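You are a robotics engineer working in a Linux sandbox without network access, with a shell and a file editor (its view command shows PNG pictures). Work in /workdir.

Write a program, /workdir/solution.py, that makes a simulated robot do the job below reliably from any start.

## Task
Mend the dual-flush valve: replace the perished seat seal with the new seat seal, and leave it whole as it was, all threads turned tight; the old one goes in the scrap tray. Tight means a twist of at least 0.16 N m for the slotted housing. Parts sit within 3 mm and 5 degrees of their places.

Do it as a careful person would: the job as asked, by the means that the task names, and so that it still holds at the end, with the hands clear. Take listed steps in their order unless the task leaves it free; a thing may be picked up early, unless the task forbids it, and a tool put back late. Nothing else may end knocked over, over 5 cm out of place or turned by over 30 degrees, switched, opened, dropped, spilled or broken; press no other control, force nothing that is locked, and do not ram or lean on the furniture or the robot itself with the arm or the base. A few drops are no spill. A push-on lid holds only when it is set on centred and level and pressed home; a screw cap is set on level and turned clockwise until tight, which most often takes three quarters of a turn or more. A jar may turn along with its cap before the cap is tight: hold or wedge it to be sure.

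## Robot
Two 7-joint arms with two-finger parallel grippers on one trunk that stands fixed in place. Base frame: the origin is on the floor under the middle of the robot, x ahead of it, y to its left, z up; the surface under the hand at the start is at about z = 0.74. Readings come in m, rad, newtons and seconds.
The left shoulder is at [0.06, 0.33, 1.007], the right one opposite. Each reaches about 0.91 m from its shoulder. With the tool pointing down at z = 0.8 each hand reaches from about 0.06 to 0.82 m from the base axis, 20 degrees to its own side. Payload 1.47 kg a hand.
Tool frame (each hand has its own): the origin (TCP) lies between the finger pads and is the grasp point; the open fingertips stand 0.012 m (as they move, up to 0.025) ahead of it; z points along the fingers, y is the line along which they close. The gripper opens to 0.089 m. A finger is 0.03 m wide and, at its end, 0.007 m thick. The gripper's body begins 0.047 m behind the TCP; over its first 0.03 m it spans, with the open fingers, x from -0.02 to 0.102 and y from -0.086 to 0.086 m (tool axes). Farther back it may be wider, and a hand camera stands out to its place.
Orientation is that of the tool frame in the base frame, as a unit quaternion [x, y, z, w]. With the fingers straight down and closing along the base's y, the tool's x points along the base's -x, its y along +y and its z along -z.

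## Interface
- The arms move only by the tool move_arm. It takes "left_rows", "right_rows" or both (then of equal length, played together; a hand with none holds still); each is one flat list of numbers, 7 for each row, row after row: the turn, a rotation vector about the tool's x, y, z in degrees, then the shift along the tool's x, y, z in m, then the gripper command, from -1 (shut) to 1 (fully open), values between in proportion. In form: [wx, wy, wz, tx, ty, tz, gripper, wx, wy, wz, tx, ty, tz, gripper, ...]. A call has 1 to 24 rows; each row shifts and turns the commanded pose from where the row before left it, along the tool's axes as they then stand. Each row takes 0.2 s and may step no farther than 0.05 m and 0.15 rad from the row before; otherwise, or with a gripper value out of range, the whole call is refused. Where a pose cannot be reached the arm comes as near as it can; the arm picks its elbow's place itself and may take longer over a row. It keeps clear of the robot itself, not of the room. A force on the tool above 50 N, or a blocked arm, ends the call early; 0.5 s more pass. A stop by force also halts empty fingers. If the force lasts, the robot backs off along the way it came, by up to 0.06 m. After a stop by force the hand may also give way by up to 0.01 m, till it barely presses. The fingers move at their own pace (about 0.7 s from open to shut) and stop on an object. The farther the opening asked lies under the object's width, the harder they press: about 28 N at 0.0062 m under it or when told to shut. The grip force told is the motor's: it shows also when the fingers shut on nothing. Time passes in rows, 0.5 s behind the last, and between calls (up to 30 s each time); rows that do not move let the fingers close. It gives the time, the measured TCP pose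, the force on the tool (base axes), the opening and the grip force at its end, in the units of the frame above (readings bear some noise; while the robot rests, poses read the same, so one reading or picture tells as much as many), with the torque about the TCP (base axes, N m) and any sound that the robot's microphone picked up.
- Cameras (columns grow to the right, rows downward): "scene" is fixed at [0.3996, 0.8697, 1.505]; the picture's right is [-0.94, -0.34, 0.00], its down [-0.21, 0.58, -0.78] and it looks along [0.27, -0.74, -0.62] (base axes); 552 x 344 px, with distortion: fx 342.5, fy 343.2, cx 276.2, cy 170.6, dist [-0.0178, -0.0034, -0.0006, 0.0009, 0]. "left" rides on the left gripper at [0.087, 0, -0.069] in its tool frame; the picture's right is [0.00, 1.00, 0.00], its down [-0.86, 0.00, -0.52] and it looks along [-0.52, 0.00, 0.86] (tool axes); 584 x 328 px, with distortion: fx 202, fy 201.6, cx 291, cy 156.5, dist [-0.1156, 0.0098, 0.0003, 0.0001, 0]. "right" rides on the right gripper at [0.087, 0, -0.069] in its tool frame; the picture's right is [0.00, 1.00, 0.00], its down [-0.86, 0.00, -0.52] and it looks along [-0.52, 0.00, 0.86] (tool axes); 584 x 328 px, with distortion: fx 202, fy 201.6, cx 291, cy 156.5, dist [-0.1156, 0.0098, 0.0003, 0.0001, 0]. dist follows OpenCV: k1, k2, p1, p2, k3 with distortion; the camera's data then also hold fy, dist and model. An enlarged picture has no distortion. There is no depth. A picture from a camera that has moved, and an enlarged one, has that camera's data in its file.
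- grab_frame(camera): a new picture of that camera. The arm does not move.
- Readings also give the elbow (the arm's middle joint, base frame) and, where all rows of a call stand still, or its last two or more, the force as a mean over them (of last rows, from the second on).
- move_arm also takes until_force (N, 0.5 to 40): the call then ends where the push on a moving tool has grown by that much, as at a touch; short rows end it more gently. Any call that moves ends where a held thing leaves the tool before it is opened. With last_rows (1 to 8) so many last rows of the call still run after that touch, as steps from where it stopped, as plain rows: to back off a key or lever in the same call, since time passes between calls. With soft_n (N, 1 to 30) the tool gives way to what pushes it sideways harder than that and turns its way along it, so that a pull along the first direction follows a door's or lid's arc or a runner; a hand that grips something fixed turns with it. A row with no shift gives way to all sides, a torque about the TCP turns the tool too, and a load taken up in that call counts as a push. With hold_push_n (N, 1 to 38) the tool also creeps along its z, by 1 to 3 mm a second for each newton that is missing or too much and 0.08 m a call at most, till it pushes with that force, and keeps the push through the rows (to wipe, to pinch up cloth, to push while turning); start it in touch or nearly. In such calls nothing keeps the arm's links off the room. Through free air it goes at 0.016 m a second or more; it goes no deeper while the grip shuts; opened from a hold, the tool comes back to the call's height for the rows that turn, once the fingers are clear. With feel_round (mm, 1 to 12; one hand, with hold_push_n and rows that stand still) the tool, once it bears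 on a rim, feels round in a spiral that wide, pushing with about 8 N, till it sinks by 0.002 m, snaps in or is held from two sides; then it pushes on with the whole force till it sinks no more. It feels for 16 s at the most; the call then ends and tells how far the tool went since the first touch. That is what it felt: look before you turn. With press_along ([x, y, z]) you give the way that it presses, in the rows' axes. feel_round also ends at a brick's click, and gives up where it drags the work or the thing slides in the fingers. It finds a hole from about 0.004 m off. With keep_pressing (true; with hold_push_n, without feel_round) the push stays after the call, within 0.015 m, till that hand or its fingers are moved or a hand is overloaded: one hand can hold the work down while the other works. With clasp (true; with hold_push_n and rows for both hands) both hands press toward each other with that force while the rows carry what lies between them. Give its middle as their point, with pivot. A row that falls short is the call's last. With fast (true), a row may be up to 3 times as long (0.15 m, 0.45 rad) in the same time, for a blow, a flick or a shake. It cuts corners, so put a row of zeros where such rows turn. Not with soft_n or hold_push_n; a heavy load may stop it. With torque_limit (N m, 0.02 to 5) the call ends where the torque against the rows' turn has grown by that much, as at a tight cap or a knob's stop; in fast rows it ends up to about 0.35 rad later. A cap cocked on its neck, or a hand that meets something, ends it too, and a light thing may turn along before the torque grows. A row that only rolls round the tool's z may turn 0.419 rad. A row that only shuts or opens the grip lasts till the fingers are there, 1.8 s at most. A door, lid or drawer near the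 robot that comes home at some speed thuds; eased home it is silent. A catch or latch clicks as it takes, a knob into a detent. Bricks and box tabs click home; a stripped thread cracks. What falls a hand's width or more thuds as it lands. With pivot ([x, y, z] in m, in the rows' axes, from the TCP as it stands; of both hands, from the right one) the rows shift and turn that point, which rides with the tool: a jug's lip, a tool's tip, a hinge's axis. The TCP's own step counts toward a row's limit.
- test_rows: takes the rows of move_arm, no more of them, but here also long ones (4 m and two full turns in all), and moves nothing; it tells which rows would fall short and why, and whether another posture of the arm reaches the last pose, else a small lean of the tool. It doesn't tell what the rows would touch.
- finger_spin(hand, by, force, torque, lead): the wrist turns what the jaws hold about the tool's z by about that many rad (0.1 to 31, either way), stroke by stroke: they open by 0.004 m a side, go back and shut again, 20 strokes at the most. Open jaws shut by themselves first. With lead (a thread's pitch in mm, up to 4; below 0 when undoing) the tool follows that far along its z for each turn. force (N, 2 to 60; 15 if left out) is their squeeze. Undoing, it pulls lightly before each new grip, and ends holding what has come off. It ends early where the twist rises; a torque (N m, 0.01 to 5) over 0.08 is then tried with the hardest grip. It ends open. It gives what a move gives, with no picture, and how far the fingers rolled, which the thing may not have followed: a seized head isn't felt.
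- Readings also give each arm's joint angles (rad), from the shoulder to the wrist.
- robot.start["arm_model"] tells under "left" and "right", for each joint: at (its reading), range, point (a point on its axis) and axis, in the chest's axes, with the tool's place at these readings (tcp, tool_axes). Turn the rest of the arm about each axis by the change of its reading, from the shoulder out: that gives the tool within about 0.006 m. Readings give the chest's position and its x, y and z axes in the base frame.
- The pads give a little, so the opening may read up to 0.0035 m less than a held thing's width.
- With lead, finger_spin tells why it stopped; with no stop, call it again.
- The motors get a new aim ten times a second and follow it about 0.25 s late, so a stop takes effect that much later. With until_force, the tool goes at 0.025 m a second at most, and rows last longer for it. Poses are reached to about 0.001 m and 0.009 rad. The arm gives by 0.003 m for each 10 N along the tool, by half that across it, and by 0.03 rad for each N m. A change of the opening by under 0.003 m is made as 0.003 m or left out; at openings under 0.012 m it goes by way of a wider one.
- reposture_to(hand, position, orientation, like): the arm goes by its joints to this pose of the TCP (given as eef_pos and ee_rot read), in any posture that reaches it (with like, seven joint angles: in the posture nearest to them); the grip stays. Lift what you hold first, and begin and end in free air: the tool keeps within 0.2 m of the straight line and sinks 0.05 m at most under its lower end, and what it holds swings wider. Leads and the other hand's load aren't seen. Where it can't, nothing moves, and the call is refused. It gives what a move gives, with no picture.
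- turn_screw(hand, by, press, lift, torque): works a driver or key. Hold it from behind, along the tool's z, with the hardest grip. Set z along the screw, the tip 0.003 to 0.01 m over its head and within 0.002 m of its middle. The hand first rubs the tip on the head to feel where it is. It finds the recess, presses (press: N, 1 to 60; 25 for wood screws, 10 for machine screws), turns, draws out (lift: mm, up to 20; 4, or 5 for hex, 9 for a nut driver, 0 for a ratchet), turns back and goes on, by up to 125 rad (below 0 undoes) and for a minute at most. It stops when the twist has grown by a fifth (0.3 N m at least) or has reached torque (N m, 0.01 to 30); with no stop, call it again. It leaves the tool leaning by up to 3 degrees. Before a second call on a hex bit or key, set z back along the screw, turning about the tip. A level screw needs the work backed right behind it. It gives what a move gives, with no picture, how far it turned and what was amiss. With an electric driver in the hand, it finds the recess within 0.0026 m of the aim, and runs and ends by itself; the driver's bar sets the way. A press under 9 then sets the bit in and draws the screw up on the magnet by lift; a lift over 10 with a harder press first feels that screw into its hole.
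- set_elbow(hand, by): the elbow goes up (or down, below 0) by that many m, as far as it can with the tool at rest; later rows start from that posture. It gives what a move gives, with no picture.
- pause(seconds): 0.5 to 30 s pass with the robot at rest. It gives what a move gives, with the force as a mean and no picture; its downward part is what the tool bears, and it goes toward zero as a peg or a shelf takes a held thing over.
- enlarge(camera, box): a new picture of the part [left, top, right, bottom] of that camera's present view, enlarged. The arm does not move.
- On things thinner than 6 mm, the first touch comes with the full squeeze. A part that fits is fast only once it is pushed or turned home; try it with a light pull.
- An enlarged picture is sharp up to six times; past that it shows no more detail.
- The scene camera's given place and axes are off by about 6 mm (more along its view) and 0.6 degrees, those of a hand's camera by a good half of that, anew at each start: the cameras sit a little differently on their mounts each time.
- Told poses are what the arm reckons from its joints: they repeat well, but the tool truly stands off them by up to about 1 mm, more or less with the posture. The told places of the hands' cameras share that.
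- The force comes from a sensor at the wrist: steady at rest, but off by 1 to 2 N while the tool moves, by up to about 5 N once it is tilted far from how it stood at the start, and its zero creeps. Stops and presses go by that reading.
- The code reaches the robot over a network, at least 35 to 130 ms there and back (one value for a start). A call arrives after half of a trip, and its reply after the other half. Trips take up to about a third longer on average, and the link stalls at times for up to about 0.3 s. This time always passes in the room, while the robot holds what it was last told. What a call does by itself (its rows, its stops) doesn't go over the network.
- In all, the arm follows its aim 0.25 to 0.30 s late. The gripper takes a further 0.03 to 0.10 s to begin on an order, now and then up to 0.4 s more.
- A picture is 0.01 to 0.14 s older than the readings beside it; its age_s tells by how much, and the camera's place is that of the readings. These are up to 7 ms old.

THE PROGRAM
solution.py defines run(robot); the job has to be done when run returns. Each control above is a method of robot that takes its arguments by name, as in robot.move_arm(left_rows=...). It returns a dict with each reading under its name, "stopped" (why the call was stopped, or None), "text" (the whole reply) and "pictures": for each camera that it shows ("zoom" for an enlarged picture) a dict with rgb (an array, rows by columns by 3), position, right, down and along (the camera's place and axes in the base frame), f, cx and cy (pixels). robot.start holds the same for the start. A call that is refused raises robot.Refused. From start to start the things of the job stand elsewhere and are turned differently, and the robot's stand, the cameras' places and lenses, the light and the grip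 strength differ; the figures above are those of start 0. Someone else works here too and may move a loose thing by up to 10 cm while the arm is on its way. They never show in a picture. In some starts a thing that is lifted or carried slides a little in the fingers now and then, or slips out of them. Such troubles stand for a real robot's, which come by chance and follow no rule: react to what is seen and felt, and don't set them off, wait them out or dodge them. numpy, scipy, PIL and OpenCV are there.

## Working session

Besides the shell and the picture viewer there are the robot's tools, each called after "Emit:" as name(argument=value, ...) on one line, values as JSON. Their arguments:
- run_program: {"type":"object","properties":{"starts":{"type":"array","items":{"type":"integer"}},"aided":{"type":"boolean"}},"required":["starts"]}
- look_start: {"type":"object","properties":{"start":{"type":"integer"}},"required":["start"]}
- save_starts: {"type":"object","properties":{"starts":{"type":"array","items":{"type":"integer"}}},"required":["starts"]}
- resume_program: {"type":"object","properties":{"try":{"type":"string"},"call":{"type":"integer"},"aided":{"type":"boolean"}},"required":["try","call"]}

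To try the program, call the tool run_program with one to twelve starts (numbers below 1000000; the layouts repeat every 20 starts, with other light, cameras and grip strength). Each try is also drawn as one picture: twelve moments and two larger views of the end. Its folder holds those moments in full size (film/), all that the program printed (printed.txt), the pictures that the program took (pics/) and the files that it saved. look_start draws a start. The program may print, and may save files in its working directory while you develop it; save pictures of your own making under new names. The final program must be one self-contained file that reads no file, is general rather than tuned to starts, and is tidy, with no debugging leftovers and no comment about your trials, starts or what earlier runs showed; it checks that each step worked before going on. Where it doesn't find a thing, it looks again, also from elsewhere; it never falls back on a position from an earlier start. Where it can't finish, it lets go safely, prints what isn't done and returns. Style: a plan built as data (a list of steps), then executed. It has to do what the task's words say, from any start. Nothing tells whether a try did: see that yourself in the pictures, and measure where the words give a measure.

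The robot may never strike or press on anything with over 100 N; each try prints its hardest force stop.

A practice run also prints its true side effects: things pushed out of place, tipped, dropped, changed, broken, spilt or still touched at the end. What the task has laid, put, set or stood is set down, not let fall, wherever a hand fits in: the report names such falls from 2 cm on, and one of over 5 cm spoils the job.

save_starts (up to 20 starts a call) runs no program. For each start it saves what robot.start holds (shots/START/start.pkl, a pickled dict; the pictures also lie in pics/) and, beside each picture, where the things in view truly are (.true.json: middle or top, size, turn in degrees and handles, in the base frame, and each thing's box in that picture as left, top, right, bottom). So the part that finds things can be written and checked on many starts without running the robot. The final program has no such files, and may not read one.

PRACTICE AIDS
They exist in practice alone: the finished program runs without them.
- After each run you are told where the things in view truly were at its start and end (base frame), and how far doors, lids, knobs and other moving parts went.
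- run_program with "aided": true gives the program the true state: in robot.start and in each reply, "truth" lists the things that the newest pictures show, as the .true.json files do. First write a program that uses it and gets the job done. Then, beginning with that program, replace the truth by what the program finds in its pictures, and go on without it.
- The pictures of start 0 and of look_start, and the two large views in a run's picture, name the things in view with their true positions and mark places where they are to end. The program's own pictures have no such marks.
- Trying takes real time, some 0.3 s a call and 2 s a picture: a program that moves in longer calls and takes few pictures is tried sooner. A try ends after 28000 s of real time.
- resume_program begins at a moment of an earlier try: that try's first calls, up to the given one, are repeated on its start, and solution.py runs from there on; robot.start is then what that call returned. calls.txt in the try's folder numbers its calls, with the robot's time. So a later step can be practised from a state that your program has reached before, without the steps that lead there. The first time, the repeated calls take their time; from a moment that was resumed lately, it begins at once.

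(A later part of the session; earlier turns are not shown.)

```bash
            raise Mishap(f"the fingers missed the {part.name}")
        self.lying.pop(part, None)
        self.spent = []

    def let_go(self, opening=None):
        self.arm.set_opening(opening or self.held.opening)
        self.held = None

    def stand_before_valve(self, part, level):
        """Bring the open hand to a little before where it would pinch a part on the tube; gives that place."""
        arm = self.arm
        axes = arm.facing(self.tube, LEAN)
        position = pinch_place(part, Fix(self.tube + level * UP), axes)
        before = position - 0.06 * level_axes(axes)[:, 0]
        arm.opening = part.opening
        if apart(arm.position, before) > 0.01 or np.trace(axes.T @ arm.axes) < 2.99:
            self.travel(before, axes)
        self.descend(before)
        return position

    def pull_off(self, part):
        """Pinch a part on the tube and lift it over the tube's top."""
        arm, level = self.arm, self.on_tube[part]
        arm.creep(self.stand_before_valve(part, level))
        self.close_on(part, Fix(self.tube + level * UP, level_axes(arm.axes)))
        if arm.feel(0.014 * UP, 25 if part is CAP else 14, 0.004):
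            self.let_go()
            self.on_tube[part] = level
            arm.shift(-0.06 * arm.ahead, 0.015)
            if part is HOUSING:
                self.unscrew(120)
            raise Mishap(f"the {part.name} doesn't come off")
        if part.rubber:     # it goes soft as it leaves the tube, and would drop back if that took long
            arm.shift(0.249 * UP, SWIFT)
        else:
            arm.shift((self.tube[2] + 0.018 - self.held_fix().base[2]) * UP, 0.012)
        self.gauge()
        if self.held_fix().base[2] < self.tube[2] + 0.008:
            arm.shift(0.012 * UP, 0.012)

    def grasps(self, part, fix):
        """Ways to pinch a lying part: the cost, the tool's axes, and the part's pose with the end that is to be its top."""
        poses, found = [fix], []
        if not (part.one_way or fix.on_end):
            poses.append(Fix(fix.base + part.shape.height * fix.axis, fix.axes @ UPSIDE_DOWN))
        along = math.degrees(math.atan2(fix.axis[1], fix.axis[0])) + np.arange(0, 360, 15)
        for lean in LEANS:
            for axes in self.arm.facing(fix.base, lean, SWINGS) if fix.on_end else tool_axes(along, lean):
                askew = abs(axes[:, 1] @ fix.axis)
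                if askew < 0.3 or askew > 0.99 and part.shape.height < 0.06:
                    for pose in poses:
                        cost = 0.03 * askew + 0.0008 * landing(part, axes.T @ pose.axis)[1]
                        found.append((cost + (0.0 if lean == LEAN and pose.tilt < 16 else 0.05), axes, pose))
        return found

    def pick_up(self, part):
        """Pinch a part that lies on the bench and lift it; True if it is held upright in the usual way."""
        arm, footing = self.arm, part.shape.footing(self.lying[part])
        floor = min(footing[2], self.floor(footing) + 0.005)
        costs, all_axes, poses = zip(*self.grasps(part, self.lying[part]))
        positions = np.array([pinch_place(part, pose, axes, floor) for pose, axes in zip(poses, all_axes)])
        best = self.choose(part, positions, np.array(all_axes), np.array(costs), footing[2])
        axes, pose, usual = all_axes[best], poses[best], costs[best] < 0.05
        away = standoff(part, pose, axes)
        arm.opening = part.opening
        self.travel(positions[best] + away, axes)
        self.descend(positions[best] + away)
        found = self.measure(part, Fix(pose.base, level_axes(axes)) if usual else pose)
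        if not found:
            raise Mishap(f"the {part.name} isn't where it seemed to be")
        footing = part.shape.footing(found)
        position = pinch_place(part, found, axes, min(footing[2], self.floor(footing) + 0.005))
        arm.creep(position + min(away[2], arm.position[2] - position[2]) * UP)
        arm.creep(position + 0.005 * UP, 4)
        if arm.feel(position - arm.position, 3, SLOW):
            arm.shift(0.001 * UP)
        self.close_on(part, found)
        arm.shift((0.049 if part.rubber else 0.03) * UP, SWIFT if part.rubber else 0.006)
        if usual:
            self.gauge()
        return usual

    def take(self, part, goal):
        """End with a part held in the usual way by an arm that reaches the goal, righting it or handing it on first."""
        for _ in range(6):
            if self.held:
                usual = False
            elif part in self.on_tube:
                self.use_best_for(self.tube, goal)
                self.pull_off(part)
                usual = True
            else:
                self.find_lying(part, goal)
                self.use_best_for(self.lying[part].base, goal)
                usual = self.pick_up(part)
            if usual and self.arm.strain(goal) < REACH:
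                return
            self.set_down()
            self.untwist(self.arm.position, self.arm.facing(self.arm.position, LEAN))
        raise Mishap(f"the {part.name} won't stand upright")

    def lay(self, places, costs, lean, opening):
        """Bring the held part down on the best of these places until it rests, let go and draw back."""
        arm, part, level = self.arm, self.held, tool_axes(0, lean)
        footing = part.shape.footing(Fix(level @ self.hold.base, level @ self.hold.axes))
        footing[2] = min(footing[2], lowest_corner(level, arm.gap))
        swings, places, costs = np.tile(SWINGS, len(places)), *(np.repeat(each, len(SWINGS), 0) for each in (places, costs))
        all_axes = arm.facing(places, lean, swings)
        positions = places - all_axes @ (footing @ level)
        # A part laid on its side is best taken again if its top doesn't point away from the arm.
        costs = costs + 0.05 * np.maximum(np.sum((all_axes @ self.hold.axis) * arm.towards(places), -1) - 0.2, 0)
        best = self.choose(part, positions, all_axes, costs, places[0, 2])
        position = positions[best]
        self.travel(position, all_axes[best])
        self.descend(position + 0.018 * UP)
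        for _ in range(3):
            arm.feel((position[2] - 0.008 - arm.position[2]) * UP, 2.5, SLOW)
            if arm.position[2] < position[2] + 0.005:
                break
        self.lying[part], self.spent = self.held_fix(), []
        self.let_go(opening)
        arm.creep(arm.position + standoff(part, self.lying[part], arm.axes))

    def set_down(self):
        """Put the held part on a free spot of the table, upright if the hand can turn it that far."""
        spots, costs = self.free_spots(self.held)
        self.lay(spots, 0.1 * costs, landing(self.held, self.hold.axis)[0], self.held.opening)

    def slip_on(self):
        """Lower the held part over the tube to its seat and leave it there."""
        arm, part = self.arm, self.held
        axes = arm.facing(self.tube, LEAN)
        over = self.tube + 0.014 * UP - axes @ self.hold.base
        self.travel(over, axes)
        arm.creep(over)
        view, tube = self.gauge(), Fix(self.tube, level_axes(axes))
        if view is None or self.held_fix().tilt > (14 if part.rubber else 4):
            raise Mishap(f"the {part.name} doesn't sit right in the fingers")
        if part is not HOUSING:
            grid = self.tube + lattice((0, 0, 1), (-0.003, 0.003, 0.001), (-0.003, 0.003, 0.001)) @ tube.axes.T
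            seen = fit(view, TUBE, match(view, TUBE, None, grid, tube.axes, 0.001), [0.001, 0.002, 0.002], prior=tube)
            tube = seen if seen.quality > 0.7 else tube
        for _ in range(2):
            arm.creep(arm.position + tube.base + 0.004 * UP - self.held_fix().base, pace=SLOW)
        self.slide_down(tube.base[2] + part.seat)
        self.on_tube[part] = part.seat
        self.let_go()
        arm.shift(0.003 * UP)
        arm.shift(-0.06 * arm.ahead, 0.015)

    def slide_down(self, seat):
        """Lower the held part to this height, giving way to whatever pushes it sideways."""
        arm, part = self.arm, self.held
        unloaded, stalls = arm.read("contact_force"), 0
        snug = seat + (0.009 if part is CAP else 0.003)
        while arm.feel((snug - self.held_fix().base[2]) * UP, 5, 0.003) and self.held_fix().base[2] > snug:
            push = (arm.read("contact_force") - unloaded) * [1, 1, 0]
            stalls += 1
            if stalls > 8:
                raise Mishap(f"the {part.name} catches on its way down")
            arm.shift(0.0007 * push / max(np.linalg.norm(push), 0.5) + 0.0005 * UP)
            if stalls % 3 == 0:
                self.gauge()
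        press, beyond = (18, 0.008) if part is CAP else (3, 0.002) if part.rubber else (5, 0.004)
        arm.feel((seat - beyond - self.held_fix().base[2]) * UP, press, 0.002)

    # -------- the thread

    def straddle(self):
        """Put the open fingers round the housing from above; gives the height at which the palm meets the tube."""
        self.use(self.main)
        arm = self.arm
        axes = arm.facing(self.tube, 0)
        ahead, entry = level_axes(axes)[:, 0], self.tube - 0.037 * UP
        arm.opening, self.wound = 0.079, 0.0
        if apart(arm.position, entry - 0.07 * ahead) > 0.03:
            self.travel(entry - 0.07 * ahead, arm.facing(self.tube, 30))
        arm.move((entry - 0.07 * ahead + 0.013 * UP, arm.facing(self.tube, 20)), (entry - 0.05 * ahead, axes))
        arm.creep(entry, 8)
        arm.opening = 0.072
        for _ in range(3):
            touched = arm.feel((self.tube[2] - 0.053 - arm.position[2]) * UP, 2.5, 0.002)
            if abs(arm.position[2] - (self.tube[2] - 0.046)) < 0.0035 and touched:
                return arm.position[2]
        raise Mishap("the palm doesn't find the tube's top")

    def wind(self, goal, pace=20, lead=0.0, **limit):
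        """Roll the wrist to this angle (degrees, clockwise from above); True if the limit ended it."""
        before, turn = self.arm.axes, goal - self.wound
        try:
            return self.arm.roll(turn, pace, lead, **limit)
        finally:
            rolled = math.degrees(math.atan2(self.arm.axes[:, 0] @ before[:, 1], self.arm.axes[:, 0] @ before[:, 0]))
            self.wound += turn / 2 + (rolled - turn / 2 + 180) % 360 - 180

    def grip_housing(self, angle, height):
        arm = self.arm
        arm.shift((height - arm.position[2]) * UP)
        self.wind(angle)
        arm.shift(at_height(self.tube, height) - arm.position)
        arm.set_opening(0.0)
        if abs(arm.gap - HOUSING.width) > 0.003:
            raise Mishap("the fingers missed the housing")

    def unstraddle(self):
        arm = self.arm
        arm.set_opening(0.079)
        arm.shift((self.tube[2] - 0.037 - arm.position[2]) * UP)
        self.wind(0.0)
        back = arm.position - 0.07 * arm.ahead
        arm.move((back, arm.axes), (back - 0.01 * arm.ahead + 0.02 * UP, arm.facing(self.tube, LEAN)), pace=0.015)

    def stroke_ends(self):
        """The wrist angles between which it turns the housing: anticlockwise end first."""
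        return (-STROKE, 0.0) if self.main.outward > 0 else (0.0, STROKE)

    # -------- the plan's actions

    def survey(self):
        start = [View(self.robot.start["pictures"][camera]) for camera in ("left", "right", "scene")]
        for arm in self.arms:
            self.rest(arm)
        middle = np.array([0.6, 0.0, self.table])
        tube = self.first_seen(self.spot_valve, self.views_from(start, middle), "valve")
        self.main = min(self.arms, key=lambda arm: apart(arm.shoulder, tube))
        self.use(self.main)
        self.bench_view = self.overlook(at_height(tube, self.table) - [0.17, 0, 0])
        views = [self.bench_view, *start]
        self.tray = self.first_seen(self.spot_tray, self.views_from(views, tube), "scrap tray")
        seal = self.first_seen(lambda view: self.spot_part(view, NEW_SEAL), self.views_from(views, tube), NEW_SEAL.name)
        self.lying[NEW_SEAL], self.board = seal, Fix(seal.base)
        self.use(self.main)
        axes = self.arm.facing(tube, LEAN)
        frame = level_axes(axes)
        for back, up, doubt in ((0.09, 0.075, 0.024), (0.045, 0.015, 0.006)):
            position = pinch_place(CAP, Fix(tube + CAP.seat * UP), axes) + frame @ [-back, 0, up]
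            if up > 0.05:
                self.travel(position, axes)
            self.arm.move((position, axes), pace=0.02)
            view = self.arm.look(tube - 0.02 * UP, 0.04 + doubt)
            grid = tube + CAP.seat * UP + lattice(*[(-doubt, doubt, doubt / 8)] * 3) @ frame.T
            cap = match(view, CAP.shape, CAP.colour, grid, frame, 0.0015 + doubt / 24)
            found = best_fit(view, VALVE_HEAD, Fix(cap.base - CAP.seat * UP, frame), [0.02] * 3)
            if cap.quality < 0.6 or found.quality < 0.7:
                raise Mishap("the valve's head isn't where it seemed to be")
            tube = found.base
        self.tube, self.table = tube, tube[2] - TUBE_HEIGHT
        self.plate = self.spot_plate(self.bench_view)

    def park(self, part):
        """Take a part off the valve and stand it on the table."""
        self.take(part, self.tube)
        self.set_down()
        found = self.measure(part, Fix(self.lying[part].base, level_axes(self.arm.axes)))
        if not found:
            raise Mishap(f"the {part.name} doesn't stand where it was set down")
        self.lying[part] = found

    def unscrew(self, degrees=THREAD_TURN):
        palm = self.straddle()
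        low, high = self.stroke_ends()
        for done in np.arange(0, degrees, STROKE):
            self.grip_housing(high, palm + 0.002)
            self.wind(high - 25, 4, THREAD_PITCH)
            self.wind(max(low, high - (degrees - done)), lead=THREAD_PITCH)
            self.arm.set_opening(0.072)
        self.unstraddle()

    def scrap(self, part):
        """Lay a part in the scrap tray."""
        if part in self.lying and self.lies_in_tray(part):
            return
        self.take(part, self.tray.base)
        self.find_tray()
        place = self.tray.base + 0.004 * UP - 0.012 * self.arm.towards(self.tray.base)
        self.lay(place[None], np.zeros(1), 32, part.width + 0.008)
        if not self.lies_in_tray(part):
            raise Mishap(f"the {part.name} isn't seen in the scrap tray")

    def lies_in_tray(self, part):
        self.use_best_for(self.tray.base)
        self.arm.opening = FULL_GAP
        self.find_tray()
        floor = self.tray.base + lattice((-0.04, 0.04, 0.003), (-0.04, 0.04, 0.003), (0.004, 0.004, 1)) @ self.tray.axes.T
        found = self.guesses(self.arm.look(self.tray.base, 0.1), part, floor, [np.eye(3)], 0.003)[0]
        if found.quality > 0.35:
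            self.lying[part] = found
        return found.quality > 0.35

    def refit(self, part):
        """Put a part on the valve and see that it sits in its place."""
        self.take(part, self.tube)
        self.slip_on()
        if part is not HOUSING:
            self.check_seated(part)

    def check_seated(self, part):
        found = self.measure_on_tube(part)
        if not found:
            raise Mishap(f"the {part.name} isn't seen on the valve")
        level = found.base[2] - self.tube[2]
        if level > part.seat + 0.0025 or found.tilt > 6:
            self.on_tube[part] = max(level, part.seat)
            raise Mishap(f"the {part.name} isn't down on its seat")

    def tighten(self):
        arm = self.main
        palm = self.straddle()
        low, high = self.stroke_ends()
        for _ in range(6):
            self.grip_housing(low, palm + 0.004)
            unloaded = arm.read("ft_torque")[2]
            if self.wind(high, 12, THREAD_PITCH, torque_limit=0.1):
                for _ in range(16):
                    if abs(arm.read("ft_torque")[2] - unloaded) > TIGHT:
                        self.unstraddle()
                        return
                    self.wind(self.wound + 2.5)
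            arm.set_opening(0.072)
        self.unstraddle()
        raise Mishap("the housing doesn't come tight")

    def stand_clear(self):
        self.rise()
        self.rest(self.arm)

    # -------- after a mishap

    def give_up_hold(self):
        """Open the fingers, noting where their part is to be looked for: on the tube first, if it was near that."""
        part, base = self.held, self.held_fix().base
        if apart(base, self.tube) < 0.07 and base[2] > self.tube[2] + part.seat - 0.01:
            self.on_tube[part] = part.seat
        else:
            self.lying[part] = Fix(at_height(base, self.table))
        self.let_go()

    def regain(self):
        """End with the hand empty and up in the clear, having set down what it still held."""
        arm = self.arm
        arm.wait(1.5)
        if self.held and not self.holding():
            self.give_up_hold()
        if self.tube is not None and not self.held and apart(arm.position, self.tube) < 0.02 and arm.axes[2, 2] < -0.99:
            self.unstraddle()
        elif arm.position[2] < self.safe_height() - 0.03 and arm.feel(0.02 * UP, 15) and self.held:
            if apart(self.held_fix().base, self.tube) < 0.01:
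                self.give_up_hold()
        self.rise()
        if self.held:
            if abs(landing(self.held, self.hold.axis)[0] - LEAN) < 20 and self.held_fix().tilt < 20:
                self.gauge()
            self.set_down()
            self.rise()


# ---------------------------------------------------------------- the plan

TRIES = 8
PLAN = [
    ("find the valve, the new seal and the scrap tray", Job.survey),
    ("take off the top cap", Job.park, CAP),
    ("take off the stop collar", Job.park, COLLAR),
    ("unscrew the housing", Job.unscrew),
    ("take off the housing", Job.park, HOUSING),
    ("take off the ballast ring", Job.park, RING),
    ("take off the float", Job.park, FLOAT),
    ("take off the lift disc", Job.park, DISC),
    ("lay the perished seal in the scrap tray", Job.scrap, OLD_SEAL),
    ("fit the new seal", Job.refit, NEW_SEAL),
    ("fit the lift disc", Job.refit, DISC),
    ("fit the float", Job.refit, FLOAT),
    ("fit the ballast ring", Job.refit, RING),
    ("fit the housing", Job.refit, HOUSING),
    ("screw the housing tight", Job.tighten),
    ("fit the stop collar", Job.refit, COLLAR),
    ("press on the top cap", Job.refit, CAP),
    ("take the hands clear", Job.stand_clear),
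]


def attempt(job, title, action, *parts):
    """Carry out a step, trying again after a mishap; True if it was done."""
    for _ in range(TRIES):
        try:
            action(job, *parts)
            return True
        except (Mishap, job.robot.Refused) as mishap:
            print(f"Trouble while trying to {title}: {mishap}")
        for _ in range(TRIES):
            try:
                job.regain()
                break
            except (Mishap, job.robot.Refused) as mishap:
                print(f"Trouble while getting clear: {mishap}")
    return False


def run(robot):
    job = Job(robot)
    for number, step in enumerate(PLAN):
        if not attempt(job, *step):
            attempt(job, *PLAN[-1])
            print("Not done: " + "; ".join(title for title, *_ in PLAN[number:-1]))
            return
    print("The valve is mended.")
E
python3 - <<'E'
s=open('/workdir/dev/p2.py').read()
s=s.replace("EASY_POSTURE = [","REACH = 0.82            # from the shoulder, for the hand leaning forward\nEASY_POSTURE = [",1)
open('/workdir/dev/p2.py','w').write(s)
w=open('/workdir/dev/wrap.py').read()
w=w.replace('''    return np.array(t['centre'])-part.shape.height/2*UP,t
''','''    return np.array(t['centre'])-part.shape.height/2*UP,t
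''')
w=w.replace('''f" err={_mm(F.T@(fix.base-B))} T={t['tilt']} yaw={t['yaw']}"''','''f" err={_mm(F.T@(part.shape.middle(fix)-t['centre']))} T={t['tilt']} yaw={t['yaw']}"+('' if fix.on_end else f" ax={math.degrees(math.atan2(fix.axis[1],fix.axis[0])):.0f}")''')
w=w.replace("_hook('spot_part',","_hook('examine',lambda j,r,p,*a:_rep('exam',j,p,r))\n_hook('spot_part',")
w=w.replace('''    a=j.arm; F=level_axes(a.axes); _rep('hand',j,j.held,Fix(j.held_base(),a.axes@j.hold.axes,j.hold.quality))
    print('     slide',_mm(F.T@(a.position-pinch_place(j.held,j.held_base(),a.axes))*-1),'gap',a.gap,'gf',a.read('gripper_force'))''','''    a=j.arm; F=level_axes(a.axes); h=j.held_fix(); h.quality=j.hold.quality; _rep('hand',j,j.held,r and h)
    print('     slide',_mm(F.T@(a.position-pinch_place(j.held,h,a.axes))*-1),'gap',a.gap,'gf',a.read('gripper_force'))''')
w=w.replace("_mm((r-_T['scrap']['top'])[:2])))","(_mm((r.base-_T['scrap']['top'])[:2]),round((math.degrees(math.atan2(r.axes[1,0],r.axes[0,0]))-_T['scrap']['yaw']+45)%90-45))))\n_hook('spot_plate',lambda j,r,*a:print('  plate',round(math.degrees(math.atan2(r.place.axes[1,0],r.place.axes[0,0])))))\n_hook('lies_in_tray',lambda j,r,p:_rep('intray',j,p,j.lying[p] if r else None))")
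w=w.replace("_hook('free_spot',lambda j,r,*a:print('  spot at',np.round(r[:2]-j.tube[:2],2)))",'''def _ch(j,r,part,P,A,costs,floor):
    a=j.arm; ax=A[r]; out=a.towards(P[r]); side=ax[:,1]
    room=clearance(a.balls(part.opening,P[r],ax),[b for b in j.blocks(part) if b.top>floor+0.003])
    print('  choose',a.side,'lay' if j.held else 'pick','at',np.round(P[r][:2]-j.tube[:2],2),'d',round(float(apart(P[r],a.shoulder)),2),'lean',round(math.degrees(math.atan2(-ax[2,0],-ax[2,2]))),'swing',round(a.outward*math.degrees(math.atan2(-side@out,np.cross(out,side)[2]))),'room',_mm(room),'cost',round(float(costs[r]),3),'spent',len(j.spent))
_hook('choose',_ch)
_hook('close_on',lambda j,r,*a:(not j.held_fix().tilt<16) and print('  closed gap',j.arm.gap,j.arm.read('joint angles').round(2).tolist()))''')
w=w.replace("j.held_base()","j.held_fix().base")
w=w.replace('''    if isinstance(v,Fix): return''','''    if isinstance(v,Block): return ('@block',_enc(v.place,job),v.radius,v.top,v.half,v.hollow)
    if isinstance(v,Fix): return''')
w=w.replace('''    if k=='fix': return''','''    if k=='block': return Block(_dec(v[1],arms),*v[2:])
    if k=='fix': return''')
open('/workdir/dev/wrap.py','w').write(w)
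E
sh dev/mk.sh; python3 -m pyflakes dev/main.py 2>&1 | head
```

```text
ok
python3.13: No module named pyflakes
```

Emit:
run_program(starts=[26,27,32,35], aided=true)

```text
start 26: the program ran to its end; ended at 743 s after 523 calls; force stops 0; side effects: none; picture: runs/030_start26/film.png
truly, at the start (base frame, m): new seat seal middle [0.654, -0.03, 0.76], turned -91.0 degrees; stop collar middle [0.61, -0.34, 0.934], turned -90.0 degrees; slotted housing middle [0.61, -0.34, 0.865], turned -90.0 degrees; top cap middle [0.61, -0.34, 0.974], turned -90.0 degrees; perished seat seal middle [0.61, -0.34, 0.825], turned -90.0 degrees; scrap top [0.592, -0.584, 0.744], turned -75.0 degrees
truly, at the end (base frame, m): new seat seal middle [0.61, -0.341, 0.825], turned -119.0 degrees; stop collar middle [0.611, -0.34, 0.934], turned -89.0 degrees; slotted housing middle [0.61, -0.34, 0.865], turned -69.0 degrees; top cap middle [0.61, -0.34, 0.975], turned -91.0 degrees; perished seat seal middle [0.588, -0.583, 0.748], turned -111.0 degrees; scrap top [0.593, -0.584, 0.744], turned -75.0 degrees
Trouble while trying to fit the ballast ring: the ballast ring isn't where it seemed to be
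Trouble while trying to fit the ballast ring: the ballast ring catches on its way down
The valve is mended.

start 27: the program ran to its end; ended at 1372 s after 999 calls; force stops 0; side effects: none; picture: runs/030_start27/film.png
truly, at the start (base frame, m): new seat seal middle [0.642, 0.372, 0.76], turned -82.0 degrees; stop collar middle [0.61, 0.06, 0.934], turned -90.0 degrees; slotted housing middle [0.61, 0.06, 0.865], turned -90.0 degrees; top cap middle [0.61, 0.06, 0.974], turned -90.0 degrees; perished seat seal middle [0.61, 0.06, 0.825], turned -90.0 degrees; scrap top [0.657, -0.233, 0.744], turned -59.0 degrees
truly, at the end (base frame, m): new seat seal middle [0.61, 0.061, 0.825], turned -112.0 degrees; lift disc middle [0.61, 0.059, 0.837], turned -146.0 degrees; half-flush float middle [0.61, 0.059, 0.865], turned -105.0 degrees; ballast ring middle [0.61, 0.06, 0.891], turned -112.0 degrees; stop collar middle [0.471, -0.099, 0.749], turned -110.0 degrees; slotted housing middle [0.61, 0.06, 0.87], turned -79.0 degrees; top cap middle [0.43, 0.06, 0.751], turned -100.0 degrees; perished seat seal middle [0.65, -0.237, 0.748], turned -116.0 degrees; scrap top [0.658, -0.233, 0.744], turned -59.0 degrees
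Trouble while getting clear: a pose was out of reach
Trouble while getting clear: a pose was out of reach
Trouble while getting clear: a pose was out of reach
Trouble while getting clear: a pose was out of reach
Trouble while trying to take the hands clear: a pose was out of reach
Trouble while getting clear: a pose was out of reach
Trouble while getting clear: a pose was out of reach
Not done: screw the housing tight; fit the stop collar; press on the top cap

start 32: the program ran to its end; ended at 751 s after 500 calls; force stops 0; side effects: none; picture: runs/030_start32/film.png
truly, at the start (base frame, m): new seat seal middle [0.623, 0.573, 0.76], turned -108.0 degrees; stop collar middle [0.61, 0.26, 0.934], turned -90.0 degrees; slotted housing middle [0.61, 0.26, 0.865], turned -90.0 degrees; top cap middle [0.61, 0.26, 0.974], turned -90.0 degrees; scrap top [0.673, 0.003, 0.744], turned -80.0 degrees
truly, at the end (base frame, m): new seat seal middle [0.609, 0.26, 0.825], turned -70.0 degrees; half-flush float middle [0.61, 0.259, 0.865], turned -94.0 degrees; ballast ring middle [0.609, 0.26, 0.891], turned -92.0 degrees; stop collar middle [0.471, 0.421, 0.749], turned -71.0 degrees; slotted housing middle [0.61, 0.26, 0.87], turned -74.0 degrees; top cap middle [0.488, 0.1, 0.751], turned -113.0 degrees; perished seat seal middle [0.669, 0.004, 0.748], turned -114.0 degrees; scrap top [0.673, 0.003, 0.744], turned -80.0 degrees
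Trouble while trying to screw the housing tight: a pose was out of reach
Trouble while trying to screw the housing tight: a pose was out of reach
Trouble while trying to screw the housing tight: a pose was out of reach
Trouble while trying to screw the housing tight: a pose was out of reach
Trouble while trying to screw the housing tight: a pose was out of reach
Trouble while trying to screw the housing tight: a pose was out of reach
Trouble while trying to screw the housing tight: a pose was out of reach
Not done: screw the housing tight; fit the stop collar; press on the top cap

start 35: the program ran to its end; ended at 461 s after 338 calls; force stops 0; side effects: none; picture: runs/030_start35/film.png
truly, at the start (base frame, m): new seat seal middle [0.664, 0.16, 0.76], turned -109.0 degrees; stop collar middle [0.66, -0.09, 0.934], turned -90.0 degrees; slotted housing middle [0.66, -0.09, 0.865], turned -90.0 degrees; top cap middle [0.66, -0.09, 0.974], turned -90.0 degrees; perished seat seal middle [0.66, -0.09, 0.825], turned -90.0 degrees; scrap top [0.686, -0.385, 0.744], turned -80.0 degrees
truly, at the end (base frame, m): new seat seal middle [0.66, -0.006, 0.76], turned -155.0 degrees; lift disc middle [0.482, -0.49, 0.748], turned -135.0 degrees; half-flush float middle [0.479, 0.21, 0.76], turned -61.0 degrees; ballast ring middle [0.481, -0.37, 0.746], turned -118.0 degrees; stop collar middle [0.52, -0.249, 0.749], turned -102.0 degrees; slotted housing middle [0.341, 0.05, 0.8], turned -42.0 degrees; top cap middle [0.481, -0.089, 0.751], turned -83.0 degrees; perished seat seal middle [0.679, -0.387, 0.748], turned -119.0 degrees; scrap top [0.686, -0.385, 0.744], turned -80.0 degrees
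Trouble while trying to fit the new seal: the fingers missed the new seat seal
Trouble while trying to fit the new seal: the new seat seal isn't where it seemed to be
Trouble while trying to fit the new seal: the new seat seal isn't where it seemed to be
Trouble while trying to fit the new seal: the new seat seal isn't where it seemed to be
Trouble while trying to fit the new seal: the new seat seal isn't where it seemed to be
Trouble while trying to fit the new seal: the new seat seal isn't where it seemed to be
Trouble while trying to fit the new seal: the new seat seal isn't where it seemed to be
Not done: fit the new seal; fit the lift disc; fit the float; fit the ballast ring; fit the housing; screw the housing tight; fit the stop collar; press on the top cap
```

```bash
cd /workdir; cut -c1-190 runs/030_start27/dev.txt | sed -n 1,175p
```

```text
# find the valve, the new seal and the scrap tray t=0 call=0
  tray ([7.5, -2.8], 1)
  spot new seat  t=8.9 q=0.82 tilt=90.0 err=[-6.4, -5.2, 4.0] T=0 yaw=-82.0 ax=45
  plate 88
  tube err [0.9, -0.8, 0.2] left
# take off the top cap t=13.4 call=16
   ! t=23.7 ['heard: pop']
  hand top cap t=24.7 q=0.89 tilt=1.1 err=[0.3, -1.4, 0.3] T=0 yaw=-90.0
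     slide [-1.1, -0.0, 0.3] gap 0.0304 gf 27.3
  choose left lay at [-0.18  0.  ] d 0.46 lean 41 swing 16 room 68.1 cost 0.018 spent 1
  near top cap t=41.4 q=0.93 tilt=0.0 err=[-0.3, -0.5, 0.3] T=0 yaw=-100.0
# take off the stop collar t=41.4 call=37
  hand stop coll t=56.7 q=0.83 tilt=0.4 err=[0.3, -1.6, 0.8] T=0 yaw=-90.0
     slide [-0.1, 0.0, 0.1] gap 0.0372 gf 26.8
  choose left lay at [-0.14 -0.16] d 0.59 lean 42 swing 16 room 46.3 cost 0.021 spent 1
  near stop coll t=73.2 q=0.93 tilt=0.0 err=[1.0, -1.2, 0.1] T=0 yaw=-110.0
# unscrew the housing t=73.2 call=58
  palm -46.7 [0.8, 0.56, -0.46, 1.43, 0.26, 1.21, -3.01]
  unstraddle wound -245.0 T [ 0.03 -0.08  0.  ] grips 0
# take off the housing t=128.2 call=88
  hand slotted h t=142.7 q=0.76 tilt=1.1 err=[-0.5, -1.4, 0.3] T=0 yaw=-75.0
     slide [-1.1, -0.3, 0.3] gap 0.0576 gf 26.8
  choose left lay at [-0.28 -0.3 ] d 0.63 lean 43 swing 16 room 111.0 cost 0.041 spent 1
  near slotted h t=162.5 q=0.91 tilt=0.0 err=[0.3, -1.3, 0.7] T=0 yaw=-117.0
# take off the ballast ring t=162.5 call=111
  hand ballast r t=180.8 q=0.85 tilt=0.2 err=[0.8, -1.9, 0.1] T=1 yaw=-90.0
     slide [0.4, -0.1, -0.1] gap 0.0352 gf 26.8
  choose left lay at [-0.15  0.16] d 0.42 lean 42 swing 16 room 59.8 cost 0.021 spent 1
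   ! t=187.0 ['heard: thud', 'stopped in row 7 (left hand): the held thing left the tool; the commanded pose is now the measured one']
Trouble while trying to take off the ballast ring: stopped in row 7 (left hand): the held thing left the tool; the commanded pose is now the measured one
  LOSS ballast ring t 189.6 hand at [-0.139  0.159  0.115] now (array([-0.14 ,  0.16 ,  0.006]), 0) True
  spot ballast r t=197.5 q=1.00 tilt=0.0 err=[-0.1, -0.0, 0.2] T=0 yaw=-78.0
  exam ballast r t=197.5 q=1.00 tilt=0.0 err=[1.0, -1.0, -0.5] T=0 yaw=-78.0
  choose left pick at [-0.14  0.16] d 0.42 lean 42 swing 36 room 47.8 cost 0.0 spent 2
  near ballast r t=206.1 q=0.89 tilt=0.0 err=[5.3, -1.0, -1.2] T=0 yaw=-78.0
  hand ballast r t=213.3 q=0.87 tilt=2.9 err=[6.2, -0.6, -1.3] T=0 yaw=-78.0
     slide [1.9, 0.2, -0.8] gap 0.0352 gf 27.5
  choose left lay at [-0.15  0.16] d 0.42 lean 45 swing 16 room 61.6 cost 0.021 spent 1
  near ballast r t=230.6 q=0.96 tilt=0.0 err=[5.4, -0.5, -1.1] T=0 yaw=-98.0
# take off the float t=230.6 call=161
  hand half-flus t=246.7 q=0.80 tilt=0.4 err=[-0.3, -1.8, 0.3] T=0 yaw=-90.0
     slide [-0.9, -0.1, 0.8] gap 0.044 gf 26.8
  choose left lay at [-0.32 -0.1 ] d 0.43 lean 42 swing 16 room 99.9 cost 0.039 spent 1
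  near half-flus t=265.2 q=0.93 tilt=0.0 err=[0.6, -1.3, 0.5] T=0 yaw=-122.0
# take off the lift disc t=265.2 call=182
  hand lift disc t=283.8 q=0.94 tilt=0.4 err=[-0.4, -1.0, 0.2] T=1 yaw=-90.0
     slide [-1.1, -0.1, 0.1] gap 0.0312 gf 26.9
  choose left lay at [-0.14  0.38] d 0.42 lean 41 swing 16 room 50.1 cost 0.043 spent 1
  near lift disc t=302.3 q=0.96 tilt=0.0 err=[0.2, -0.3, 0.1] T=0 yaw=-49.0
# lay the perished seal in the scrap tray t=302.3 call=203
  hand perished  t=324.3 q=0.73 tilt=1.4 err=[-1.5, -0.2, 1.5] T=0 yaw=-89.0
     slide [0.0, -0.1, 0.6] gap 0.032 gf 10.6
  tray ([5.2, -1.5], 0)
  choose right lay at [ 0.04 -0.3 ] d 0.6 lean 32 swing 16 room 6.3 cost 0.0 spent 1
  tray ([4.4, -2.3], 0)
  intray perished  t=344.3 q=0.98 tilt=0.0 err=[0.0, 0.0, 0.2] T=0 yaw=-116.0
# fit the new seal t=344.3 call=235
  spot new seat  t=349.5 q=1.00 tilt=0.0 err=[-1.2, -0.7, 0.2] T=0 yaw=-82.0
  exam new seat  t=349.5 q=0.92 tilt=0.0 err=[-1.4, -0.4, -0.7] T=0 yaw=-82.0
  choose left pick at [0.03 0.31] d 0.58 lean 42 swing 16 room 153.0 cost 0.0 spent 1
  near new seat  t=357.6 q=1.00 tilt=0.0 err=[0.2, -1.4, 0.6] T=0 yaw=-82.0
  hand new seat  t=364.0 q=0.88 tilt=1.1 err=[-0.3, -1.1, 0.5] T=0 yaw=-82.0
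     slide [-0.8, -0.1, -3.8] gap 0.0364 gf 5.2
  hand new seat  t=371.5 q=0.97 tilt=2.4 err=[-1.3, -1.2, 0.9] T=4 yaw=-112.0
     slide [-0.9, -0.2, -6.4] gap 0.0364 gf 4.6
  down 1.8 [0.2 0.5 1.2] stops 1
  seat new seat  t=391.1 q=0.83 tilt=0.2 err=[1.0, -1.4, 0.4] T=0 yaw=-112.0
     level 0.2
# fit the lift disc t=391.1 call=269
  spot lift disc t=395.4 q=1.00 tilt=180.0 err=[-5.2, -0.0, 0.2] T=0 yaw=-49.0
  exam lift disc t=395.4 q=0.70 tilt=180.0 err=[-2.4, -0.2, 0.1] T=0 yaw=-49.0
  choose left pick at [-0.15  0.37] d 0.41 lean 42 swing 16 room 57.9 cost 0.1 spent 1
  near lift disc t=404.1 NONE true=([0.47, 0.441, 0.748], 0) seen=True
Trouble while trying to fit the lift disc: the lift disc isn't where it seemed to be
  spot lift disc t=411.3 q=1.00 tilt=180.0 err=[-3.8, 1.6, 0.2] T=0 yaw=-49.0
  exam lift disc t=411.3 q=0.70 tilt=180.0 err=[-1.0, 0.2, 0.2] T=0 yaw=-49.0
  choose left pick at [-0.15  0.37] d 0.41 lean 42 swing 37 room 49.0 cost 0.1 spent 2
  near lift disc t=420.2 NONE true=([0.47, 0.441, 0.748], 0) seen=True
Trouble while trying to fit the lift disc: the lift disc isn't where it seemed to be
  spot lift disc t=427.4 q=1.00 tilt=180.0 err=[-3.7, -0.7, 0.2] T=0 yaw=-49.0
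  exam lift disc t=427.4 q=0.70 tilt=180.0 err=[-1.3, 0.3, 0.0] T=0 yaw=-49.0
  choose left pick at [-0.15  0.37] d 0.42 lean 42 swing 59 room 34.6 cost 0.1 spent 3
  near lift disc t=437.0 NONE true=([0.47, 0.441, 0.748], 0) seen=True
Trouble while trying to fit the lift disc: the lift disc isn't where it seemed to be
  spot lift disc t=444.6 q=1.00 tilt=180.0 err=[-3.9, -0.6, 0.2] T=0 yaw=-49.0
  exam lift disc t=444.6 q=0.68 tilt=180.0 err=[-1.3, 0.2, 0.1] T=0 yaw=-49.0
  choose left pick at [-0.15  0.38] d 0.41 lean 42 swing -15 room 71.8 cost 0.1 spent 4
  near lift disc t=453.5 NONE true=([0.47, 0.441, 0.748], 0) seen=True
Trouble while trying to fit the lift disc: the lift disc isn't where it seemed to be
  spot lift disc t=461.5 q=1.00 tilt=180.0 err=[-4.0, -0.8, 0.2] T=0 yaw=-49.0
  exam lift disc t=461.5 q=0.68 tilt=180.0 err=[-1.2, 0.3, 0.0] T=0 yaw=-49.0
  choose left pick at [-0.15  0.38] d 0.41 lean 42 swing -31 room 80.8 cost 0.1 spent 5
  near lift disc t=471.4 NONE true=([0.47, 0.441, 0.748], 0) seen=True
Trouble while trying to fit the lift disc: the lift disc isn't where it seemed to be
  spot lift disc t=479.9 q=1.00 tilt=180.0 err=[-3.8, -0.6, 0.2] T=0 yaw=-49.0
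  exam lift disc t=479.9 q=0.80 tilt=0.0 err=[0.3, 1.0, -0.9] T=0 yaw=-49.0
  choose left pick at [-0.14  0.38] d 0.42 lean 42 swing 73 room 35.1 cost 0.0 spent 6
  near lift disc t=490.2 q=0.92 tilt=0.0 err=[-0.6, -0.2, 0.2] T=0 yaw=-49.0
  hand lift disc t=497.2 q=0.90 tilt=0.7 err=[-0.7, 0.2, 0.6] T=0 yaw=-49.0
     slide [0.1, -0.1, -0.4] gap 0.032 gf 27.3
  hand lift disc t=504.0 q=0.96 tilt=0.5 err=[-0.6, -1.6, -0.3] T=0 yaw=-146.0
     slide [0.1, -0.1, -0.6] gap 0.032 gf 27.0
  down 0.6 [0.  0.3 1.1] stops 1
  seat lift disc t=523.6 q=0.79 tilt=0.3 err=[0.7, -0.8, 0.1] T=0 yaw=-146.0
     level -0.1
# fit the float t=523.6 call=366
  spot half-flus t=527.5 q=0.97 tilt=0.0 err=[1.6, 1.3, 0.2] T=0 yaw=-122.0
  exam half-flus t=527.5 q=0.83 tilt=0.0 err=[1.7, 0.7, -0.2] T=0 yaw=-122.0
  choose left pick at [-0.32 -0.1 ] d 0.43 lean 42 swing 16 room 98.4 cost 0.0 spent 1
  near half-flus t=535.6 NONE true=([0.287, -0.11, 0.76], 0) seen=True
Trouble while trying to fit the float: the half-flush float isn't where it seemed to be
  spot half-flus t=542.7 q=0.92 tilt=0.0 err=[0.3, -0.0, 0.2] T=0 yaw=-121.0
  exam half-flus t=542.7 q=0.85 tilt=0.0 err=[0.5, -0.3, -0.1] T=0 yaw=-121.0
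  choose left pick at [-0.33 -0.17] d 0.49 lean 42 swing 36 room 73.3 cost 0.0 spent 2
  near half-flus t=550.9 q=0.91 tilt=0.0 err=[-0.1, -1.2, 0.1] T=0 yaw=-121.0
  hand half-flus t=558.9 q=0.74 tilt=0.3 err=[-0.6, -0.9, 0.3] T=0 yaw=-122.0
     slide [0.0, -0.2, 1.1] gap 0.0448 gf 26.5
  hand half-flus t=565.9 q=0.78 tilt=0.7 err=[-0.5, -1.5, 0.4] T=0 yaw=-105.0
     slide [0.2, -0.1, 1.2] gap 0.0448 gf 27.2
  down 0.5 [0.3 0.8 0.9] stops 1
  seat half-flus t=583.7 q=0.91 tilt=1.0 err=[1.1, -0.4, 0.4] T=0 yaw=-105.0
     level 0.2
# fit the ballast ring t=583.7 call=410
  spot ballast r t=587.0 q=1.00 tilt=0.0 err=[0.5, -0.8, 0.2] T=0 yaw=-98.0
  exam ballast r t=587.0 q=1.00 tilt=0.0 err=[1.4, -0.2, -0.4] T=0 yaw=-98.0
  choose left pick at [-0.15  0.16] d 0.42 lean 42 swing 16 room 62.2 cost 0.0 spent 1
  near ballast r t=596.2 q=0.96 tilt=0.0 err=[5.2, 0.0, -1.6] T=0 yaw=-98.0
  hand ballast r t=603.9 q=0.87 tilt=2.1 err=[6.8, -0.4, -1.3] T=0 yaw=-98.0
     slide [2.0, 0.1, -0.1] gap 0.0356 gf 27.0
   ! t=605.3 ['stopped in row 3 (left hand): the held thing left the tool; the commanded pose is now the measured one']
Trouble while trying to fit the ballast ring: stopped in row 3 (left hand): the held thing left the tool; the commanded pose is now the measured one
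  LOSS ballast ring t 607.9 hand at [-0.14   0.159  0.154] now (array([-0.138,  0.164,  0.006]), 0) True
  spot ballast r t=616.7 q=1.00 tilt=0.0 err=[-0.8, -0.6, 0.2] T=0 yaw=-100.0
  exam ballast r t=616.7 q=1.00 tilt=0.0 err=[0.3, -0.3, -0.4] T=0 yaw=-100.0
  choose left pick at [-0.14  0.16] d 0.42 lean 42 swing 16 room 60.3 cost 0.0 spent 1
  near ballast r t=625.9 q=0.96 tilt=0.0 err=[4.5, 0.2, -1.6] T=0 yaw=-100.0
  hand ballast r t=633.2 q=0.87 tilt=1.8 err=[6.8, -0.7, -1.8] T=0 yaw=-100.0
     slide [1.1, 0.2, -0.1] gap 0.0352 gf 27.4
  hand ballast r t=639.0 q=0.82 tilt=1.5 err=[7.1, -0.6, -1.2] T=0 yaw=-111.0
     slide [1.5, 0.2, -0.0] gap 0.0352 gf 27.0
  hand ballast r t=647.8 q=0.84 tilt=3.1 err=[7.0, -0.9, -1.2] T=0 yaw=-111.0
     slide [1.3, 0.1, -0.2] gap 0.0352 gf 26.6
  hand ballast r t=653.8 q=0.84 tilt=2.9 err=[6.4, -0.3, -1.1] T=0 yaw=-111.0
     slide [1.5, 0.1, -0.3] gap 0.0352 gf 27.3
Trouble while trying to fit the ballast ring: the ballast ring catches on its way down
  LOSS ballast ring t 661.6 hand at [-0.005 -0.003  0.238] now (array([-0.012, -0.   ,  0.245]), 0) True
  hand ballast r t=666.3 q=0.89 tilt=1.5 err=[6.8, -1.3, -1.1] T=0 yaw=-111.0
     slide [1.7, 0.1, -0.1] gap 0.0352 gf 27.2
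  choose left lay at [-0.11  0.18] d 0.45 lean 44 swing 16 room 55.7 cost 0.021 spent 1
  spot ballast r t=686.5 q=1.00 tilt=0.0 err=[-0.4, -0.5, 0.2] T=0 yaw=-97.0
  exam ballast r t=686.5 q=1.00 tilt=0.0 err=[0.4, -0.6, -0.4] T=0 yaw=-97.0
  choose left pick at [-0.11  0.18] d 0.45 lean 42 swing 16 room 57.8 cost 0.0 spent 1
  near ballast r t=695.7 q=0.96 tilt=0.0 err=[4.5, -0.8, -1.4] T=0 yaw=-97.0
  hand ballast r t=703.6 q=0.84 tilt=2.1 err=[7.0, 0.1, -2.1] T=0 yaw=-97.0
     slide [1.9, 0.3, -0.5] gap 0.0352 gf 26.9
  hand ballast r t=709.8 q=0.87 tilt=2.8 err=[6.8, -1.1, -1.3] T=0 yaw=-111.0
     slide [2.4, 0.2, -0.7] gap 0.0352 gf 27.0
  hand ballast r t=718.7 q=0.82 tilt=3.4 err=[7.2, -0.9, -1.5] T=0 yaw=-111.0
     slide [2.5, 0.1, -0.7] gap 0.0352 gf 26.6
  hand ballast r t=725.0 q=0.74 tilt=3.7 err=[7.3, -0.8, -1.3] T=0 yaw=-111.0
     slide [2.3, 0.1, -0.7] gap 0.0352 gf 27.0
Trouble while trying to fit the ballast ring: the ballast ring catches on its way down
  LOSS ballast ring t 732.8 hand at [-0.001  0.002  0.237] now (array([-0.008,  0.004,  0.245]), 0) True
  hand ballast r t=737.6 q=0.87 tilt=1.9 err=[7.1, -0.6, -1.1] T=0 yaw=-111.0
     slide [2.3, 0.0, -0.5] gap 0.0352 gf 26.4
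  choose left lay at [-0.11  0.18] d 0.45 lean 44 swing 16 room 56.4 cost 0.021 spent 1
  spot ballast r t=757.7 q=0.99 tilt=0.0 err=[1.2, 0.1, 0.2] T=0 yaw=-96.0
  exam ballast r t=757.7 q=1.00 tilt=0.0 err=[1.8, -0.1, -0.4] T=0 yaw=-96.0
  choose left pick at [-0.11  0.18] d 0.45 lean 42 swing 16 room 58.2 cost 0.0 spent 1
  near ballast r t=765.9 q=0.93 tilt=0.0 err=[4.9, -0.5, -1.5] T=0 yaw=-96.0
  hand ballast r t=772.9 q=0.87 tilt=2.0 err=[7.2, -1.0, -2.4] T=0 yaw=-96.0
     slide [1.8, 0.3, -0.6] gap 0.0352 gf 26.6
  hand ballast r t=778.9 q=0.90 tilt=2.9 err=[6.5, -0.8, -1.8] T=0 yaw=-111.0
     slide [2.3, 0.2, -0.8] gap 0.0352 gf 27.1
  hand ballast r t=787.5 q=0.91 tilt=3.3 err=[7.7, -1.3, -1.2] T=0 yaw=-111.0
```

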